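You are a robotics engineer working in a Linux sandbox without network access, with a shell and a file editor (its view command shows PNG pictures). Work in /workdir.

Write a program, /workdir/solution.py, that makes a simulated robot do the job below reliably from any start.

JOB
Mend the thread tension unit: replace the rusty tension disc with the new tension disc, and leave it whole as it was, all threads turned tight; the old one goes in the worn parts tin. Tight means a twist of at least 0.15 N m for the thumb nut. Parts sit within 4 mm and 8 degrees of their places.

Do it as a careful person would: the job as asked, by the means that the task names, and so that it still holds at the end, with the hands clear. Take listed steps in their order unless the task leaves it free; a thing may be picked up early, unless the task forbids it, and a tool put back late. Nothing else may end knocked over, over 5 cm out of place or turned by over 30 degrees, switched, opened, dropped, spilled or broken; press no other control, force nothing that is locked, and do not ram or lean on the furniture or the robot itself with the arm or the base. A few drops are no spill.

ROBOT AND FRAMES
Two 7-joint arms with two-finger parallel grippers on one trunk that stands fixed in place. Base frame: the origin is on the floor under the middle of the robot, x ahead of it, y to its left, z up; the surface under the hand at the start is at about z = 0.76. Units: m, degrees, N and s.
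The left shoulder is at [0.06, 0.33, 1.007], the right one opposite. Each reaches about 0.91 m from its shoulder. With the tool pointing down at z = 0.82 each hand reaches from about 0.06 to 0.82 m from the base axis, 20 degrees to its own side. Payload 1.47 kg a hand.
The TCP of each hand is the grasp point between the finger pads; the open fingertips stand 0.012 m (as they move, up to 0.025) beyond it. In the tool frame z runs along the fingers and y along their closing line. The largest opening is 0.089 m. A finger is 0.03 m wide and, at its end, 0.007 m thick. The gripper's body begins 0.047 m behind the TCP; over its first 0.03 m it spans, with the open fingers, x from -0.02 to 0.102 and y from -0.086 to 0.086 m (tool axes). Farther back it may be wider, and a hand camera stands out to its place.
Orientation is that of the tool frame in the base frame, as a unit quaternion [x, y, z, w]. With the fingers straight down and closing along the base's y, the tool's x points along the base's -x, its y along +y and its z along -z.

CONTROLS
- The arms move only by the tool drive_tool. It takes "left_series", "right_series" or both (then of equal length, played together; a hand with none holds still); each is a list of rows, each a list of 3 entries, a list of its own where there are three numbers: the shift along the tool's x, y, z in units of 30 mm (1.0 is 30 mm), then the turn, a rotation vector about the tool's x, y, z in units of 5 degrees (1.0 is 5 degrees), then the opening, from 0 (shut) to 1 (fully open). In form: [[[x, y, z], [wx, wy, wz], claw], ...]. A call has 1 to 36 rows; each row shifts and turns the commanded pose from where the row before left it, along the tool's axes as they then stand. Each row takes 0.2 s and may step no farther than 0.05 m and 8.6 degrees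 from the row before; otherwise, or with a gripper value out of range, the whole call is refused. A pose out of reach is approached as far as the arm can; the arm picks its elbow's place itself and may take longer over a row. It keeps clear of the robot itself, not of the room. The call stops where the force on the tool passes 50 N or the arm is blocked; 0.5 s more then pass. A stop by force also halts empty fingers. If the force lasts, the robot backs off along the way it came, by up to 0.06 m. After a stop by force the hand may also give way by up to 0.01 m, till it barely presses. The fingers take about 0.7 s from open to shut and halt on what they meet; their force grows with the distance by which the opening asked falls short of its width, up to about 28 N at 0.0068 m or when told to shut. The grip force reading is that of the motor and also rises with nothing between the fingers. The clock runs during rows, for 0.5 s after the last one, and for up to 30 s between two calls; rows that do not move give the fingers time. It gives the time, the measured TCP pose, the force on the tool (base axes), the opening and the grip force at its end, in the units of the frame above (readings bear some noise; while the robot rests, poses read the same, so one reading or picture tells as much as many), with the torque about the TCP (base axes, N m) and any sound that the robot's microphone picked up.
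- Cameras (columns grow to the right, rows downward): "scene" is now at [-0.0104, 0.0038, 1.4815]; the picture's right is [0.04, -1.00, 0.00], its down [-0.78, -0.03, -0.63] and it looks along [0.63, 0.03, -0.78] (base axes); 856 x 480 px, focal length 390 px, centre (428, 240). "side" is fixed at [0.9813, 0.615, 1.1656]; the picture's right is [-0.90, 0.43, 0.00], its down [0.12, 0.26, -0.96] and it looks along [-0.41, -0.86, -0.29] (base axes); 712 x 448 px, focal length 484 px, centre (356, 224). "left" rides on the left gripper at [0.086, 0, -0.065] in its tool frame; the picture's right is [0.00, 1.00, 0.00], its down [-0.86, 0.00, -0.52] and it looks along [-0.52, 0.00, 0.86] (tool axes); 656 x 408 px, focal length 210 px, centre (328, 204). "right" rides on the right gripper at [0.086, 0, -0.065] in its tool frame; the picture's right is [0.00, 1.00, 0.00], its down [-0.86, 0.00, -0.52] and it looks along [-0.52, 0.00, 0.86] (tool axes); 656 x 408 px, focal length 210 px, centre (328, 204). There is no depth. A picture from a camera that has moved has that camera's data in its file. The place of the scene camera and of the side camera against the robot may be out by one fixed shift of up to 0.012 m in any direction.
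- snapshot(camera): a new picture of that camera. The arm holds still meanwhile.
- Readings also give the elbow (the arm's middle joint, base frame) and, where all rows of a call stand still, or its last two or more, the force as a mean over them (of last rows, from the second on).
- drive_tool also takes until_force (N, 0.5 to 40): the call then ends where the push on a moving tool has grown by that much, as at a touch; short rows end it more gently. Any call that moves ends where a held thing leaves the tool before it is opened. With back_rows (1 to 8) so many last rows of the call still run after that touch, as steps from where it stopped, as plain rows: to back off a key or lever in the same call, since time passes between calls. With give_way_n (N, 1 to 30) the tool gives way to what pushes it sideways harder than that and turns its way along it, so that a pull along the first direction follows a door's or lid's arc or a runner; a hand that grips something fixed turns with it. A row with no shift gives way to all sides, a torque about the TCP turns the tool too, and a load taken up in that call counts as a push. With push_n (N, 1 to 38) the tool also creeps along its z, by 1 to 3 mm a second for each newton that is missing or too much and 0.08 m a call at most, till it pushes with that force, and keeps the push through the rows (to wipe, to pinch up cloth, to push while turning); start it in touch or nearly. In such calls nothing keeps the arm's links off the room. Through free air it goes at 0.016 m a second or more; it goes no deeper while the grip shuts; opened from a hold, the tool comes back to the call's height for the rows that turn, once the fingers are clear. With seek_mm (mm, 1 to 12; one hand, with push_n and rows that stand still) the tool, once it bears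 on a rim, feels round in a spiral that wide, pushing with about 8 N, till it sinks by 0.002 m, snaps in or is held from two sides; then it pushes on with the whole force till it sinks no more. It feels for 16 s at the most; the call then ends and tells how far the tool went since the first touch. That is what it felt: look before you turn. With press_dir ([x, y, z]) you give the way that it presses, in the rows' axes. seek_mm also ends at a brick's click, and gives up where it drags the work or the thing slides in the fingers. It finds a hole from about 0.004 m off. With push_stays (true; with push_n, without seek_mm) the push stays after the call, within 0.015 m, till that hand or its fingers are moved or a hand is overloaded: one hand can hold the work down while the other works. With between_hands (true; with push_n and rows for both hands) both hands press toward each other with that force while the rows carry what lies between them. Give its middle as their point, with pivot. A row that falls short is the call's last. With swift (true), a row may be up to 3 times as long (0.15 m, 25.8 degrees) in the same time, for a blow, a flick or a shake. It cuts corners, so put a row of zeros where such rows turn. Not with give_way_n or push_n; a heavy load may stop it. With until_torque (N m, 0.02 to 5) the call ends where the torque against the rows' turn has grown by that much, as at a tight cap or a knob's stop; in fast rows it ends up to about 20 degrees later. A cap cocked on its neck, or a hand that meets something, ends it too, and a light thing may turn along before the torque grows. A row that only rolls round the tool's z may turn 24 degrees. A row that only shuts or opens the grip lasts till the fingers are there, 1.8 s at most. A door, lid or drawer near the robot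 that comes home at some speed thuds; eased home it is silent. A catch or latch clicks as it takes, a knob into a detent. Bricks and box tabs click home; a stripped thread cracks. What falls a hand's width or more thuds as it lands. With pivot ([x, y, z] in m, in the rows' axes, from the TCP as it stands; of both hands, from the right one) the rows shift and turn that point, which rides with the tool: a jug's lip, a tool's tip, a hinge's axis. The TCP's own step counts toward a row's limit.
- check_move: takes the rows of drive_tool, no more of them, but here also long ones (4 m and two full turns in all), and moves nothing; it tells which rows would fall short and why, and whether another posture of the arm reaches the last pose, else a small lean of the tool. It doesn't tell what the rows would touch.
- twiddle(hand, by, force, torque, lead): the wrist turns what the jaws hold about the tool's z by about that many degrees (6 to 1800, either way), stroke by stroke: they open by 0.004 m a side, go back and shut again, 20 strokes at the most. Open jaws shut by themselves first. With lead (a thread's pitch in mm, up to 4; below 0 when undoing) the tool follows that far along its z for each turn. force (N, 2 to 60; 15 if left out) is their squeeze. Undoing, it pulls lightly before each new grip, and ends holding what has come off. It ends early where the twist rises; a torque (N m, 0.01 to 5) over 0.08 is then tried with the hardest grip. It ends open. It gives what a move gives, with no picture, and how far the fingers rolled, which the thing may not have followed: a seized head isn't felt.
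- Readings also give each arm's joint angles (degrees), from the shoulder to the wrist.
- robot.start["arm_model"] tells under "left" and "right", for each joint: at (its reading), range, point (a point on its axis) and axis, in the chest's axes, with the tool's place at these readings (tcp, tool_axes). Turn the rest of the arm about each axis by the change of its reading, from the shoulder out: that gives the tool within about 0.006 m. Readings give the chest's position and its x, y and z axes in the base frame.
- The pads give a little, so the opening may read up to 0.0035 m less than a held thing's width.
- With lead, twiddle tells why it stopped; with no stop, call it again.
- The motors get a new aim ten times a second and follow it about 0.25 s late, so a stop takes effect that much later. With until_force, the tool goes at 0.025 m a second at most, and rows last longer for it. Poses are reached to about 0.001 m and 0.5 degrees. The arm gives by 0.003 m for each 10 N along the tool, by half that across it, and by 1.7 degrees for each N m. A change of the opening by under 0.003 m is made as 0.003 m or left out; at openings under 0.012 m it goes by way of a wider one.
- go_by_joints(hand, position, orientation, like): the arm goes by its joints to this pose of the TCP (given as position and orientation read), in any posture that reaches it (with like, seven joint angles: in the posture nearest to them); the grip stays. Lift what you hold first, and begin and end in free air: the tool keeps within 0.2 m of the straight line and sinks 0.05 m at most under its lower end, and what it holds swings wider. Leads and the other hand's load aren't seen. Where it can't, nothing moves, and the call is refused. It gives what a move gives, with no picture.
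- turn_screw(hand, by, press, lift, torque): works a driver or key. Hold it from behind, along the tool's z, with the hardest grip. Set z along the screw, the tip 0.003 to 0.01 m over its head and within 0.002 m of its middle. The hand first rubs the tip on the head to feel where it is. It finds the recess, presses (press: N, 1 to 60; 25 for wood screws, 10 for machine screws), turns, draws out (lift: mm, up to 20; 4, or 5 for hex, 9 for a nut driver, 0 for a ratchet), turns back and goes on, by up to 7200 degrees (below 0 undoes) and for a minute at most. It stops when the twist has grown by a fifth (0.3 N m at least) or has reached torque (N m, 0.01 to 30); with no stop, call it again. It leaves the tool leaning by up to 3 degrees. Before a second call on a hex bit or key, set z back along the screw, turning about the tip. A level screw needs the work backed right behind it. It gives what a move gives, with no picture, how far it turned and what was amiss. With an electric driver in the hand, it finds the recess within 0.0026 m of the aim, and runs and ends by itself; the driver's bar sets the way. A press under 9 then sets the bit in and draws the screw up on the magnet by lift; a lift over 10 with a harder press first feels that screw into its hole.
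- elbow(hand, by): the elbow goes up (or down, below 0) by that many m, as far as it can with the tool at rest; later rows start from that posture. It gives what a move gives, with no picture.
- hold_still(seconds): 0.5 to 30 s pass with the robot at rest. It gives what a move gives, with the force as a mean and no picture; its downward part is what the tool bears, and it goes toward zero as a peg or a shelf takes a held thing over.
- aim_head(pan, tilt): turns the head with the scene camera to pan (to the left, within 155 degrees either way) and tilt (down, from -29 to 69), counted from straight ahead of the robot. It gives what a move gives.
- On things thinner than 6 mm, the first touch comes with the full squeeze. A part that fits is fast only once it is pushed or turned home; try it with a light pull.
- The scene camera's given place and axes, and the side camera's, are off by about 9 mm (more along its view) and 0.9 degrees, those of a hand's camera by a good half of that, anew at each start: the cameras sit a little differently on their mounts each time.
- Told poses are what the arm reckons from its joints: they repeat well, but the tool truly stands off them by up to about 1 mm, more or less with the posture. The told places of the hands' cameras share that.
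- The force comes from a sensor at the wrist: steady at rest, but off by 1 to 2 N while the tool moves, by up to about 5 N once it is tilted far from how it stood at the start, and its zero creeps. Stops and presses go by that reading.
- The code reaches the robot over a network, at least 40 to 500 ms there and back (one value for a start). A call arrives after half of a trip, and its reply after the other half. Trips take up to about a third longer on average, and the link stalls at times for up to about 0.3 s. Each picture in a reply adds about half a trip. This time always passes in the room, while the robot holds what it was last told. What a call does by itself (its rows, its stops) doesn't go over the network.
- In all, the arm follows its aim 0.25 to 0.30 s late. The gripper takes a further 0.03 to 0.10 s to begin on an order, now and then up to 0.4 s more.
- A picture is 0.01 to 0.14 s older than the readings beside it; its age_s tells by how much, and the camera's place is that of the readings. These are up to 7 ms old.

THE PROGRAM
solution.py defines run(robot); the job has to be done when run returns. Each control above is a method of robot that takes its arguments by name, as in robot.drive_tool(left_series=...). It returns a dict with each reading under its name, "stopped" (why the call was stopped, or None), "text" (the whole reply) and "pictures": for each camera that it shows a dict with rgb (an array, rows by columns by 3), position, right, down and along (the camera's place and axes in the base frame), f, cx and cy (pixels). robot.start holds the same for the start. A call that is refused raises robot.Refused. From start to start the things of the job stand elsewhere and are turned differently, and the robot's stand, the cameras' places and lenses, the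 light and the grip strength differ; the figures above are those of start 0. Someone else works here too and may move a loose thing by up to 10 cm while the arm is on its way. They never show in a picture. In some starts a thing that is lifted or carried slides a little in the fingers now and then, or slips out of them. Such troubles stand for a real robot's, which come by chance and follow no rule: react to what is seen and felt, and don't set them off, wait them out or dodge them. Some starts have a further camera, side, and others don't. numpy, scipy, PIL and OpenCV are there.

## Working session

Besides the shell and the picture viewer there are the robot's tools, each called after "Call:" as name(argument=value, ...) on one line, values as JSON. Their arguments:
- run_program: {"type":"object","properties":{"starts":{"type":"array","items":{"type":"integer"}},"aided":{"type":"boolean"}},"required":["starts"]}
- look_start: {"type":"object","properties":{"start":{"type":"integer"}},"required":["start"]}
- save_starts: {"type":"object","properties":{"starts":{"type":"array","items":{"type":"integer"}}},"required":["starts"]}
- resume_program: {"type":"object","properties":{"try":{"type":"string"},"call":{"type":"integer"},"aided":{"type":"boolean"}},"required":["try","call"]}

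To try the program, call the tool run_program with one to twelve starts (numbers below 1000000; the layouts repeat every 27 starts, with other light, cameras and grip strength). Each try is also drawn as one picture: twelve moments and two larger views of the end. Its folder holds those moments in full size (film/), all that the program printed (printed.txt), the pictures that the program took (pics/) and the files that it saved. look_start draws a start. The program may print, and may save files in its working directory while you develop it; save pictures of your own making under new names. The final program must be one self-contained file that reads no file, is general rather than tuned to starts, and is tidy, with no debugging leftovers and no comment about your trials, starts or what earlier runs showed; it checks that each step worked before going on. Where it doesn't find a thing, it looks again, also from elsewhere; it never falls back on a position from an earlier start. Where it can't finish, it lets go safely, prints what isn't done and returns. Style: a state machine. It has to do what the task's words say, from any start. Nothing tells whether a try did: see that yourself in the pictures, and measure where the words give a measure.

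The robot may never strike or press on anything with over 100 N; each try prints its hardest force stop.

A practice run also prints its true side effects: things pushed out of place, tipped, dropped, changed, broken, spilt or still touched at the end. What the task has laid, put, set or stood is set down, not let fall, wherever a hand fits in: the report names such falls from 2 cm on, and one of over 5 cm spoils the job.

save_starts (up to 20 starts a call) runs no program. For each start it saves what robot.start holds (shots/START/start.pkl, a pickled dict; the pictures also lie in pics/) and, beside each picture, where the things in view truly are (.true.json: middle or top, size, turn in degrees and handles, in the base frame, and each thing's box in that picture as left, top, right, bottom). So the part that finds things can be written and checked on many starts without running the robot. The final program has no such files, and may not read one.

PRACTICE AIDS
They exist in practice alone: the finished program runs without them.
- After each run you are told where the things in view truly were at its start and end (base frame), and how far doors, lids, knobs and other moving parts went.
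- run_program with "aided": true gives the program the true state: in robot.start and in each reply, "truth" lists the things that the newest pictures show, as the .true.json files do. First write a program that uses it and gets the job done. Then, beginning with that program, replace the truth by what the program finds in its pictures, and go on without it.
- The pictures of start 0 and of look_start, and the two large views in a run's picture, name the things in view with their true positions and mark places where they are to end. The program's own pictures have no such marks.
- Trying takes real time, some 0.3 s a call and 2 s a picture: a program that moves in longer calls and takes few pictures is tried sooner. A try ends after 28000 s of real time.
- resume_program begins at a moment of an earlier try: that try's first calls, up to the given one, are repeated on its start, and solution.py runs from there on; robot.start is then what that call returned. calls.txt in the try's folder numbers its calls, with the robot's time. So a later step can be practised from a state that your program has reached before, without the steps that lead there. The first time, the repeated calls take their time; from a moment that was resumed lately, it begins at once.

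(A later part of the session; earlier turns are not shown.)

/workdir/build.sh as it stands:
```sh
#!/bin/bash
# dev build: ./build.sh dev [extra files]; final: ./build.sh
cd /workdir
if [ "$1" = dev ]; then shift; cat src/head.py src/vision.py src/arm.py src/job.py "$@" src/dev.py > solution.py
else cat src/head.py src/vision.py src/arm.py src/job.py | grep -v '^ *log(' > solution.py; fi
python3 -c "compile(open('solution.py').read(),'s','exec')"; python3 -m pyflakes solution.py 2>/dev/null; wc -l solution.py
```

```bash
cd /workdir && sed -n 400,760p src/job.py; cat src/dev.py src/flip_test.py src/drop_test.py src/toss_test.py; cat lg.sh
```

```text
        part = self.wanted
        centre = self.places[part]
        if self.axis[2] == 1:
            return self.best_grip(part, centre + (part.clearance - part.height / 2) * UP, sidesteps=(0, 0.006, -0.006))
        tips = np.append(centre[:2], max(centre[2] - 0.005, self.floor_under(centre)[2] + 0.002))
        if self.axis[2] == -1:
            return self.best_grip(part, tips, [30, 24, 16, 8], sidesteps=(-0.003,))
        heading = np.degrees(np.arctan2(-self.axis[1], -self.axis[0]))
        either_way = not part.ends and self.axis[2] < 0.2
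        return self.best_grip(part, tips, [8, 0, 16, -8, -16, -24], [heading, heading + 180][:1 + either_way],
                              (0.005, 0.01, 0, -0.005, -0.01))

    def best_grip(self, part, tips, pitches=LEANS, yaws=range(0, 360, 10), sidesteps=(0,)):
        """The grip that brings the fingertips to tips, or a sidestep along the pads from there, in
        easy reach and clearest of other things; the first pitch and sidestep are preferred."""
        arm, outline, posts = self.arm, hand_outline(part.diameter + FINGER_GAP), self.posts(part)
        rated = []
        for yaw, pitch, sidestep in product(yaws, pitches, sidesteps):
            wrist = np.clip(wrap(arm.wrist_at(tips, yaw)), -165, 165)
            yaw = arm.yaw_for(tips, wrist)
            rotation = tool_rotation(yaw, pitch)
            axis = rotation.apply(UP)
            point = (tips + 0.008 * np.hypot(*axis[:2]) * UP + 0.004 * axis * [1, 1, 0]
                     - tip_length(part.diameter) * axis + tool_rotation(yaw).apply([sidestep, 0, 0]))
            grip = Grip(point, yaw, pitch)
            reach = min(arm.reach_margin(place, axis) for place in (point, self.hover_point(grip)))
            facing = np.cos(np.radians(yaw - arm.bearing(tips)))
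            costs = (self.crowding(*(point + rotation.apply(points) for points in outline), posts),
                     5000 * max(0.012 - reach, 0),
                     2 * max(abs(wrist) - 140, 0) + 0.02 * abs(yaw - arm.yaw),
                     200 * max(facing + 0.2, 0) if pitch < min(LEANS) else 20 * max(-facing, 0),
                     abs(pitch - pitches[0]) + 1000 * abs(sidestep - sidesteps[0]),
                     150 * sum(grip.likeness(failed) for failed in self.failed_grips))
            rated.append((sum(costs), grip))
        return min(rated, key=lambda each: each[0])[1]

    def posts(self, but):
        """The place, radius and height of each slender thing that the hand has to keep off."""
        widest = max(part.diameter for part in [NUT, *self.stack])
        posts = [(self.stud, widest / 2, SPRING.seat + 0.005), (self.stud, NUT.diameter / 2, STUD_TOP + 0.012)]
        posts += [(place, 0.004, EYELET[2]) for place in corners(self.boxes[BLOCK], *EYELET[:2])]
        return posts + [(place, part.diameter / 2, 0.02) for part, place in self.loose_parts(but)]

    def crowding(self, fingers, body, posts):
        """A cost for how close these points of the hand come to things."""
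        hand = np.vstack([fingers, body])
        height, room = hand[:, 2] - self.level, self.map.at(self.map.room, hand)
        gaps = [np.maximum(spacing(hand, self.stud) - 0.03, height - 0.09)[len(fingers):],
                np.maximum(room - 0.005, height - 0.035)[len(fingers):]]
        gaps += [np.maximum(spacing(hand, place) - radius, height - top) - 0.005 for place, radius, top in posts]
        for box, pose in self.boxes.items():
            gap = box_gap(box, pose, hand)
            gaps.append(np.maximum((np.abs(gap) if box.hollow else gap) - 0.005, height - box.rim[1] - 0.001))
        gaps = np.concatenate(gaps)
        near_things = np.maximum(0.015 - room, 0)[height < 0.04]
        near_tall = np.maximum(0.04 - self.map.at(self.map.berth, hand), 0)
        return (5000 * np.maximum(-gaps, 0).sum() + 100 * np.maximum(0.012 - gaps, 0).sum()
                + 100 * near_things.sum() + 30 * near_tall.sum())

    def hover_point(self, grip):
        """Where the hand stands at the height of travel, drawn back from a grip along its fingers."""
        axis = tool_rotation(grip.yaw, max(grip.pitch, min(LEANS))).apply(UP)
        return grip.point + axis * (self.level + CARRY - grip.point[2]) / axis[2]

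    def loose_parts(self, but):
        """The parts that stand about, with their places."""
        return [(part, place) for part, place in self.places.items() if part not in self.stack and part is not but]

    def floor_under(self, points):
        """The points of the table, of the block's top or of the tin's floor under these."""
        height = self.level + sum(box.floor * (box_gap(box, pose, points) < 0) for box, pose in self.boxes.items())
        return points * [1, 1, 0] + np.multiply.outer(height, UP)

    def floor(self, around, radius, step, ruled_out=()):
        """A grid of the points round a place on which the wanted part may rest."""
        grid = level_grid(around, radius, step).reshape(-1, 3)
        free = (self.map.at(self.map.margin, grid) > 0) & (spacing(grid, self.stud) > 0.018)
        for place in ruled_out:
            free &= spacing(grid, place) > 0.015
        for other, place in self.loose_parts(self.wanted):
            free &= spacing(grid, place) > other.diameter / 2
        return self.floor_under(grid[free])

    def free_spot(self):
        """A point of the table near the unit, in easy reach, with room all round it."""
        grid = self.map.grid
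        lacking = [0.06 - self.map.room, 0.08 - self.map.margin, 0.1 - spacing(grid, self.stud),
                   spacing(grid, self.arm.shoulder) - 0.66, (BERTH - self.map.berth) / 2]
        lacking += [0.075 - spacing(grid, place) for _, place in self.loose_parts(self.held)]
        cost = spacing(grid, self.stud) + 5 * np.maximum(lacking, 0).sum(axis=0)
        return grid.reshape(-1, 3)[cost.argmin()]

    def open_spot(self, *ends):
        """The place nearest the way between the ends at which the hand can turn all round."""
        grid = self.map.grid
        reach = spacing(grid, self.arm.shoulder)
        spots = np.vstack([self.stud, grid[(self.map.berth > BERTH) & (reach > 0.3) & (reach < 0.68)]])
        return spots[sum(spacing(spots, end) for end in ends).argmin()]

    # ------------------------------------------------------------ looking

    def look(self):
        side = self.arm.side
        return View(self.robot.snapshot(camera=side)['pictures'][side], self.mount, self.arm.fingertips())

    def head_views(self):
        for pan, tilt in ((0, 50), (20, 45), (-20, 45), (0, 62)):
            self.robot.aim_head(pan=pan, tilt=tilt)
            yield View(self.robot.snapshot(camera='scene')['pictures']['scene'])

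    def stations(self, point):
        """Places from which to look for something: near the point first, then all round it."""
        shifts = [(0, 0), *(0.22 * SECTORS.T)]
        return [self.open_spot(point[:2] + shift) for shift in shifts]

    def views_from(self, spot, height):
        """Three pictures of what is round a spot, from all sides."""
        foot = corners(self.boxes[BLOCK], BLOCK.length / 2, BLOCK.width / 2)
        views = []
        for wrist in np.array([120, 0, -120]) * (1 if self.arm.wrist > 0 else -1):
            self.travel(self.above(spot, height), self.arm.yaw_for(spot, wrist))
            views.append(self.look())
            views[-1].expect_edges(np.vstack([foot, foot + BLOCK.floor * UP, self.stud + STUD_TOP * UP]))
        return views

    def see_box(self, view, box, around, radius=0.14, least=0.45):
        pose, score = find_box(view, box, self.above(around, 0), radius)
        log('   box', box.name, pose, score)
        return pose if score > least else None

    def search_box(self, box, around):
        for station in self.stations(around):
            score, pose = max((find_box(view, box, station, 0.35)[::-1] for view in self.views_from(station, 0.19)),
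                              key=lambda each: each[0])
            if score > 0.45:
                return pose
        raise GiveUp(f'the {box.name} is nowhere to be seen')

    def sees_old_disc_in_tin(self, view):
        tin = self.see_box(view, TIN, self.boxes.get(TIN, self.arm.pos), least=0.35)
        if tin is None:
            return False
        floor = tin[:3] + (TIN.floor + OLD.height / 2) * UP
        return any(score > 0.4 and spacing(centre, floor) < 0.032
                   for score, centre in part_candidates(view, OLD, floor, 0.03))

    def held_offset(self, view):
        """How far the held part's middle stands off the hand's axis, along the pads."""
        part, along = self.held, self.arm.rot.apply([1, 0, 0])
        middle = self.arm.tcp_in(view.picture) + (part.height / 2 - self.grip_height(part)) * UP
        shifts = np.linspace(-0.008, 0.008, 41)[:, None]
        scores = part_score(view, part, middle + shifts * along) - 25 * np.abs(shifts[:, 0])
        shift = fit_outlines(lambda trial: [(view, *part_outline(part, middle + trial * along, UP, view.eye))],
                             shifts[scores.argmax()], [0.001], (2, 1.5))
        log('   held', part.name, shift, scores.max())
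        return shift * along

    # ------------------------------------------------------------ handling

    def holds(self):
        arm = self.arm
        return bool(self.held) and abs(arm.width - self.held.diameter) < 0.003 and arm.reading('gripper_force') > 6

    def take(self, part, tilt=0.0):
        """Notes that the fingers have shut on this part, which stood so many degrees off upright."""
        self.held, self.tilt, self.grip_pitch, self.top_rise = part, tilt, self.arm.pitch, 0.0
        self.fit_tries = 0 if tilt or abs(self.grip_pitch) > 2 else 2
        self.check_grip()

    def check_grip(self):
        if self.held and not self.holds():
            raise Setback(f'the {self.held.name} is not in the fingers')

    def go(self, target, yaw=None, pitch=None):
        stopped = self.arm.move(target, yaw, pitch)
        self.check_grip()
        if stopped or np.linalg.norm(self.arm.measured()[0] - target) > 0.006:
            raise Setback(f'the hand did not get to its place ({stopped})')

    def descend(self, target):
        if self.arm.feel_to(target) > 0.003:
            raise Setback('something is in the way of the fingers')

    def rise(self):
        """Rises to the height at which the hand travels, unless the stud keeps hold of the part."""
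        arm, start, height = self.arm, self.arm.pos[2], self.level + CARRY
        if start > height - 0.002:
            return True
        if not self.held or spacing(arm.pos, self.stud) > 0.015:
            return not arm.lift(height)
        stopped = arm.lift(height, 0.005, until_force=6)
        if stopped and self.holds():
            arm.feel_down(start)
        return not stopped

    def lift_clear(self):
        risen = self.rise()
        self.check_grip()
        if not risen:
            raise Setback('the hand is held back')
        if self.arm.pitch < min(LEANS) - 2:
            self.go(self.arm.pos, pitch=0)

    def travel(self, target, yaw, pitch=0):
        """Goes to a pose over the things on the table; a long turn is made away from tall ones."""
        arm = self.arm
        self.lift_clear()
        way = np.linspace(arm.pos, target, 5)
        cramped = (self.map.at(self.map.berth, way) < BERTH) & (spacing(way, self.stud) > 0.01)
        if cramped.any() and abs(yaw - arm.yaw) > 30:
            spot = np.append(self.open_spot(arm.pos, target)[:2], way[:, 2].max())
            span = sorted(arm.yaw_for(spot, wrist) for wrist in (-160, 160))
            self.go(spot, np.clip(arm.yaw, *span), 0)
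            self.go(spot, np.clip(yaw, *span), 0)
        self.go(target, yaw, pitch)

    def hover(self, grip):
        self.travel(self.hover_point(grip), grip.yaw, grip.pitch)

    def hover_over_stud(self, wrist):
        """Goes over the stud and measures its place anew; gives the last picture."""
        for _ in range(4):
            before = self.stud
            self.travel(self.above(before, CARRY + 0.002), self.arm.yaw_for(before, np.clip(wrist, -150, 150)))
            view = self.look()
            seen = self.see_box(view, BLOCK, before)
            self.boxes[BLOCK] = self.search_box(BLOCK, before) if seen is None else seen
            if seen is not None and spacing(seen, before) < 0.008:
                return view
        raise Setback('the tension unit does not stay in its place')

    def set_down(self, grip):
        """Lowers the held part till it rests; gives how much higher than the grip point that is."""
        self.go(grip + 0.03 * UP)
        left = self.arm.feel_down(grip[2] - 0.008, 2)
        self.check_grip()
        return left - 0.008

    def let_go(self, part, gap=0.012):
        arm = self.arm
        arm.set_opening(max(arm.width, part.diameter if part else 0) + gap)
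        self.lift_clear()

    def feel_top(self):
        """The height of the topmost part on the stud, felt with a fingertip on each side of the stud."""
        arm = self.arm
        arm.opening = PROBE_OPENING
        self.go(self.above(self.stud, CARRY + 0.006))
        arm.set_opening(PROBE_OPENING)
        tips = tip_length(PROBE_OPENING)
        if arm.feel_down(self.level + OLD.seat + tips - 0.005, 2) < 0.0015:
            raise Setback('the tension unit is not to be felt')
        top = arm.measured()[0][2] - tips
        arm.lift(self.level + CARRY)
        return top

    def shed_old_disc(self):
        """Holds the pressure disc just off its seat till the rusty disc no longer clings to it."""
        arm = self.arm
        arm.lift(arm.pos[2] + 0.013, 0.005, until_force=6)
        for _ in range(20):
            self.check_grip()
            view = self.look()
            toward = unit((view.eye - self.stud) * [1, 1, 0])
            spokes = Rotation.from_euler('z', np.linspace(-35, 35, 9)[:, None], degrees=True).apply(toward)
            rim = self.above(self.stud, OLD.seat + 0.0075) + OLD.diameter / 2 * spokes
            if view.sample(view.colour(OLD.colour), view.project(rim)).mean() > 0.3:
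                return
            arm.rest(1.5)
        arm.feel_down(self.level + self.grip_height(CUP, CUP.seat), 2)
        self.stack.append(CUP)
        self.held = None
        raise Setback('the rusty disc clings to the pressure disc')

    def thread_on(self, seated):
        """Feels the held part over the stud; tells whether it comes to rest at this height of the TCP."""
        arm = self.arm
        for _ in range(5):
            rests = arm.feel_down(seated - 0.007, 2) > 0.002
            self.check_grip()
            if arm.measured()[0][2] < seated + (0.0015 if self.held is NUT else 0.003):
                return rests
            arm.drive([arm.row()] * 3, push_n=4, seek_mm=4)
            self.check_grip()
        return False

    def comes_away(self):
        """Pulls lightly at the nut, and tells whether it follows."""
        arm = self.arm
        height = arm.measured()[0][2]
        for _ in range(3):
            arm.lift(height + 0.0028)
            if arm.measured()[0][2] > height + 0.0013 and abs(arm.force[2]) < 3:
                return True
            if arm.force[2] < -1.2:
                break
        arm.lift(height)
        return False

    def reach_nut(self, wrist):
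        self.arm.opening = NUT.diameter + 0.012
        self.hover_over_stud(0.9 * self.arm.sign * wrist)
        self.descend(self.above(self.stud, self.grip_height(NUT, NUT.seat + self.top_rise)))

    def regrip_nut(self, wrist):
        """Opens, turns the hand back to this wrist angle and takes hold of the nut again."""
        arm = self.arm
        arm.opening = NUT.diameter + 0.012
        grip = self.above(self.stud, self.grip_height(NUT, NUT.seat + self.top_rise))
        arm.drive([arm.row(), arm.row(arm.rot.inv().apply(grip - arm.pos))]
                  + arm.roll_rows(wrist - arm.sign * arm.wrist))
        arm.set_opening(NUT.squeeze)
        if abs(arm.width - NUT.diameter) > 0.003:
            raise Setback('the thumb nut is not between the fingers')

    def park(self, arms):
        for arm in arms:
            arm.move([0.36, arm.sign * 0.46, 1.08], arm.sign * 45, 0)

    def withdraw(self):
        arm = self.arm
        arm.lift(max(arm.pos[2], self.level + CARRY))
        arm.move(self.above(arm.pos + 0.12 * unit(arm.shoulder - arm.pos), 0.25), pitch=0)

    def abandon(self, reason):
        """Sets down what the hand holds, clears away and tells what is left to do."""
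        if self.arm:
            with suppress(Setback, self.robot.Refused):
                if self.holds():
                    self.put_aside()
            with suppress(Setback, self.robot.Refused):
                if self.holds():
                    self.arm.feel_down(self.level, 2)
                self.held = None
                self.let_go(None)
                self.withdraw()
        fitted = self.stack == MENDED[:len(self.stack)]
        left = ['put the rusty disc in the tin'] * (not self.discarded)
        left += [f'fit the {part.name}' for part in MENDED[len(self.stack) if fitted else 0:]]
        left += ['tighten the thumb nut'] * (not self.tight)
        print(f'Stopped: {reason}. Not done: {", ".join(left) or "the last check"}.')


def run(robot):
    job = Job(robot)
    try:
        job.work()
    except GiveUp as reason:
        job.abandon(reason)
    else:
        print('The tension unit is mended.')


# ---- development wrapper (not part of the final program) ----
import pickle as _pickle
_SHORT={'thumb nut':'nut','tension spring':'spr','brass pressure disc':'cup','rusty tension disc':'old','new tension disc':'new','tension block':'blk','worn parts tin':'tin'}
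_LOG=open('log.txt','w')
np.set_printoptions(precision=4,suppress=True,legacy='1.25')
def log(*a):
    print(*a,file=_LOG); _LOG.flush()
class _Spy:
    def __init__(s,robot):
        s._r=robot; s.start=robot.start; s.Refused=robot.Refused; s.truth={}; s.full={}; s.shots=[]; s.last=robot.start; s.n=0; s.side='right'
        s._truth(robot.start)
    def _truth(s,r):
        out=[]
        for t in r.get('truth',[]):
            if t['name'] in _SHORT and 'centre' in t:
                k=_SHORT[t['name']]; v=(tuple(t['centre']),t['tilt']); s.full[k]=t
                if s.truth.get(k)!=v: out.append('%s%s y%d t%d'%(k,[int(round(x*1000)) for x in t['centre']],t['yaw'],t['tilt']))
                s.truth[k]=v
        return ' '.join(out)
    def __getattr__(s,name):
        f=getattr(s._r,name)
        def g(**kw):
            import sys
            fr=sys._getframe(1); chain=[]
            while fr and len(chain)<5 and fr.f_code.co_name not in('run','_run'): chain.append(fr.f_code.co_name); fr=fr.f_back
            s.n+=1
            r=f(**kw); tr=s._truth(r); tag='<'.join(chain)
            if name=='snapshot':
                p=r['pictures'][kw['camera']]
                s.shots.append(dict(tag=tag,n=s.n,camera=kw['camera'],cam={k:v for k,v in p.items() if k!='rgb'},truth=dict(s.full),seen=[_SHORT.get(t['name']) for t in r.get('truth',[])],last={k:v for k,v in s.last.items() if k not in('pictures','truth','text')}))
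                _pickle.dump(s.shots,open('shots.pkl','wb'))
                log('#%d snap %d'%(s.n,len(s.shots)-1),kw['camera'],tag,tr)
            elif 'time_s' in r:
                s.last=r
                k='left' if 'left_series' in kw and 'right_series' not in kw else 'right' if 'right_series' in kw else kw.get('hand',s.side); s.side=k
                extra=[x.replace('stopped in row','STOP').replace('the force on the tool changed by as much as was asked','force').split('; the commanded')[0][:170] for x in r['text'].split('\n') if not x.startswith(('time_s','left_','right_','chest','head','left joints','right joints'))]
                R=Rotation.from_quat(r[k+'_orientation']); z=R.apply([0,0,1]); x=R.apply([-1,0,0])
                log('#%d %.0fs'%(s.n,r['time_s']),tag,k[0],[round(v*1000,1) for v in r[k+'_position']],'ln%.1f,%.1f yw%.0f j%.0f'%(np.degrees(z[0]),np.degrees(z[1]),np.degrees(np.arctan2(x[1],x[0])),r[k+'_joint angles'][6]),'F%s'%r[k+'_ft_force'],'Tz%.2f'%r[k+'_wrist_torque'][2],'w%.1f/%.0f'%(r[k+'_gripper_width']*1000,r[k+'_gripper_force']),' '.join(extra),tr)
            return r
        return g
_run=run
def run(robot):
    import traceback
    try: _run(_Spy(robot))
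    except Exception:
        log(traceback.format_exc()); raise

MOST_STEPS=200
FLIP={NEW:'new',CUP:'cup',NUT:'nut'}
_flipped=set(); _tries={}
_search=Job.search
def _s(self):
    r=_search(self); part=self.wanted
    if part in FLIP and part not in _flipped and r in (State.CHOOSE,State.GRASP):
        t=self.robot.full[FLIP[part]]['tilt']
        if t>150 or _tries.get(part,0)>=3: _flipped.add(part)
        else:
            _tries[part]=_tries.get(part,0)+1; self.axis=-self.axis; self.grip=self.plan_grasp(); log('   LIE'); return State.GRASP
    return r
Job.search=_s
_pick=Job.pick
Job.pick=lambda s: State.SEARCH if s.wanted in FLIP and s.wanted not in _flipped else _pick(s)

MOST_STEPS=130
DROP_P=0.13
_drive=Arm.drive
_rng=None
def _dropping(self,rows,**o):
    global _rng
    if _rng is None: _rng=np.random.default_rng(int(abs(sum(self.robot.start['right_position']))*1e4)+DROP_SEED)
    shift=np.linalg.norm(np.sum([r[0] for r in rows],axis=0))*0.03 if rows else 0
    turn=abs(np.sum([r[1][2] for r in rows]))*5 if rows else 0
    held=self.reading('gripper_force')>10 and 0.012<self.width<0.043 and self.opening<0.01
    name=[p for p in (NEW,CUP,SPRING,NUT) if abs(p.diameter-self.width)<0.003]
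    if held and name and 'push_n' not in o and (shift>0.02 or turn>30 and self.pos[2]>0.868) and len(rows)<=36 and _rng.random()<DROP_P*DROP_W.get(name[0].name,1):
        k=_rng.integers(len(rows)); claw=(self.width+0.003)/OPEN
        rows=[[r[0],r[1],claw if i>=k else r[2]] for i,r in enumerate((rows+[self.row()]*2)[:k+2])]
        log('   INJECT',name[0].name,k)
        _drive(self,rows,**o); _drive(self,[self.row()]*4)
        return 'the held thing left the tool'
    return _drive(self,rows,**o)
Arm.drive=_dropping
DROP_SEED=2
DROP_W={'spring':1.5,'new disc':0.8}

MOST_STEPS=300
_put=Job.put_aside; _disc=Job.discard; _search=Job.search; _rng=None; _count={}; _lies={}
def _toss(self,orig):
    global _rng
    if _rng is None: _rng=np.random.default_rng(int(abs(sum(self.robot.start['right_position']))*1e4)+TOSS_SEED)
    part=self.held
    if self.tilt or _count.get(part,0)>=TOSSES.get(part.name,0): return orig(self)
    _count[part]=_count.get(part,0)+1
    for _ in range(200):
        a=_rng.uniform(0,2*np.pi); p=self.stud+_rng.uniform(0.06,0.1)*np.array([np.cos(a),np.sin(a),0])
        if self.map.at(self.map.berth,p)>0.1 and spacing(p,self.arm.shoulder)<0.68 and all(spacing(p,q)>0.05 for _,q in self.loose_parts(part)): break
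    pitch=_rng.uniform(-68,-40) if part in(SPRING,NUT) else _rng.uniform(-80,-60)
    g=self.best_grip(part,p+0.025*UP,[pitch])
    self.hover(Grip(g.point,g.yaw,0)); self.go(self.arm.pos,pitch=pitch)
    self.arm.feel_down(self.level+(0.03 if part is NUT else 0.045),2)
    log('   TOSS',part.name)
    self.arm.set_opening(part.diameter+0.01)
    raise Setback('tossed')
def _lie(self):
    r=_search(self); part=self.wanted
    if part in(CUP,NUT,OLD) and not self.discarded and _lies.get(part,0)<LIES and self.axis[2]==1 and _rng.random()<0.7:
        _lies[part]=_lies.get(part,0)+1; self.axis=-UP; self.grip=self.plan_grasp(); log('   LIE'); return State.GRASP
    return r
Job.put_aside=lambda s:_toss(s,_put)
Job.discard=lambda s:_toss(s,_disc)
Job.search=_lie
_pick=Job.pick
Job.pick=lambda s: (s.withdraw(),State.DONE)[1] if s.discarded and STOP_EARLY else _pick(s)
TOSS_SEED=0; LIES=1; STOP_EARLY=True
TOSSES={'spring':1,'pressure disc':1,'rusty disc':1,'thumb nut':1}
#!/bin/bash
# lg.sh run from to  : compact log between call numbers
awk -v a=$2 -v b=$3 '/^#/{n=substr($1,2)+0} n>=a&&n<=b' /workdir/runs/$1/log.txt | sed 's/_dropping<//; s/<work//; s/drive<//; s/set_opening/open/; s/feel_to<feel_down/feel/; s/ (right hand)//; s/ (left hand)//; s/ Tz-\?0.0[0-9]//; s/ t0//g' | cut -c1-${4:-220}
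```

```bash
cd /workdir && ./build.sh && grep -n "log(" solution.py; cp -r src src_v1; awk 'length>120' solution.py | wc -l
```

```text
1464 solution.py
139:        self.tone = np.log(rgb)
224:        return np.exp(np.log(sectors).mean(axis=-1)), pixels + 6 * normals
0
```

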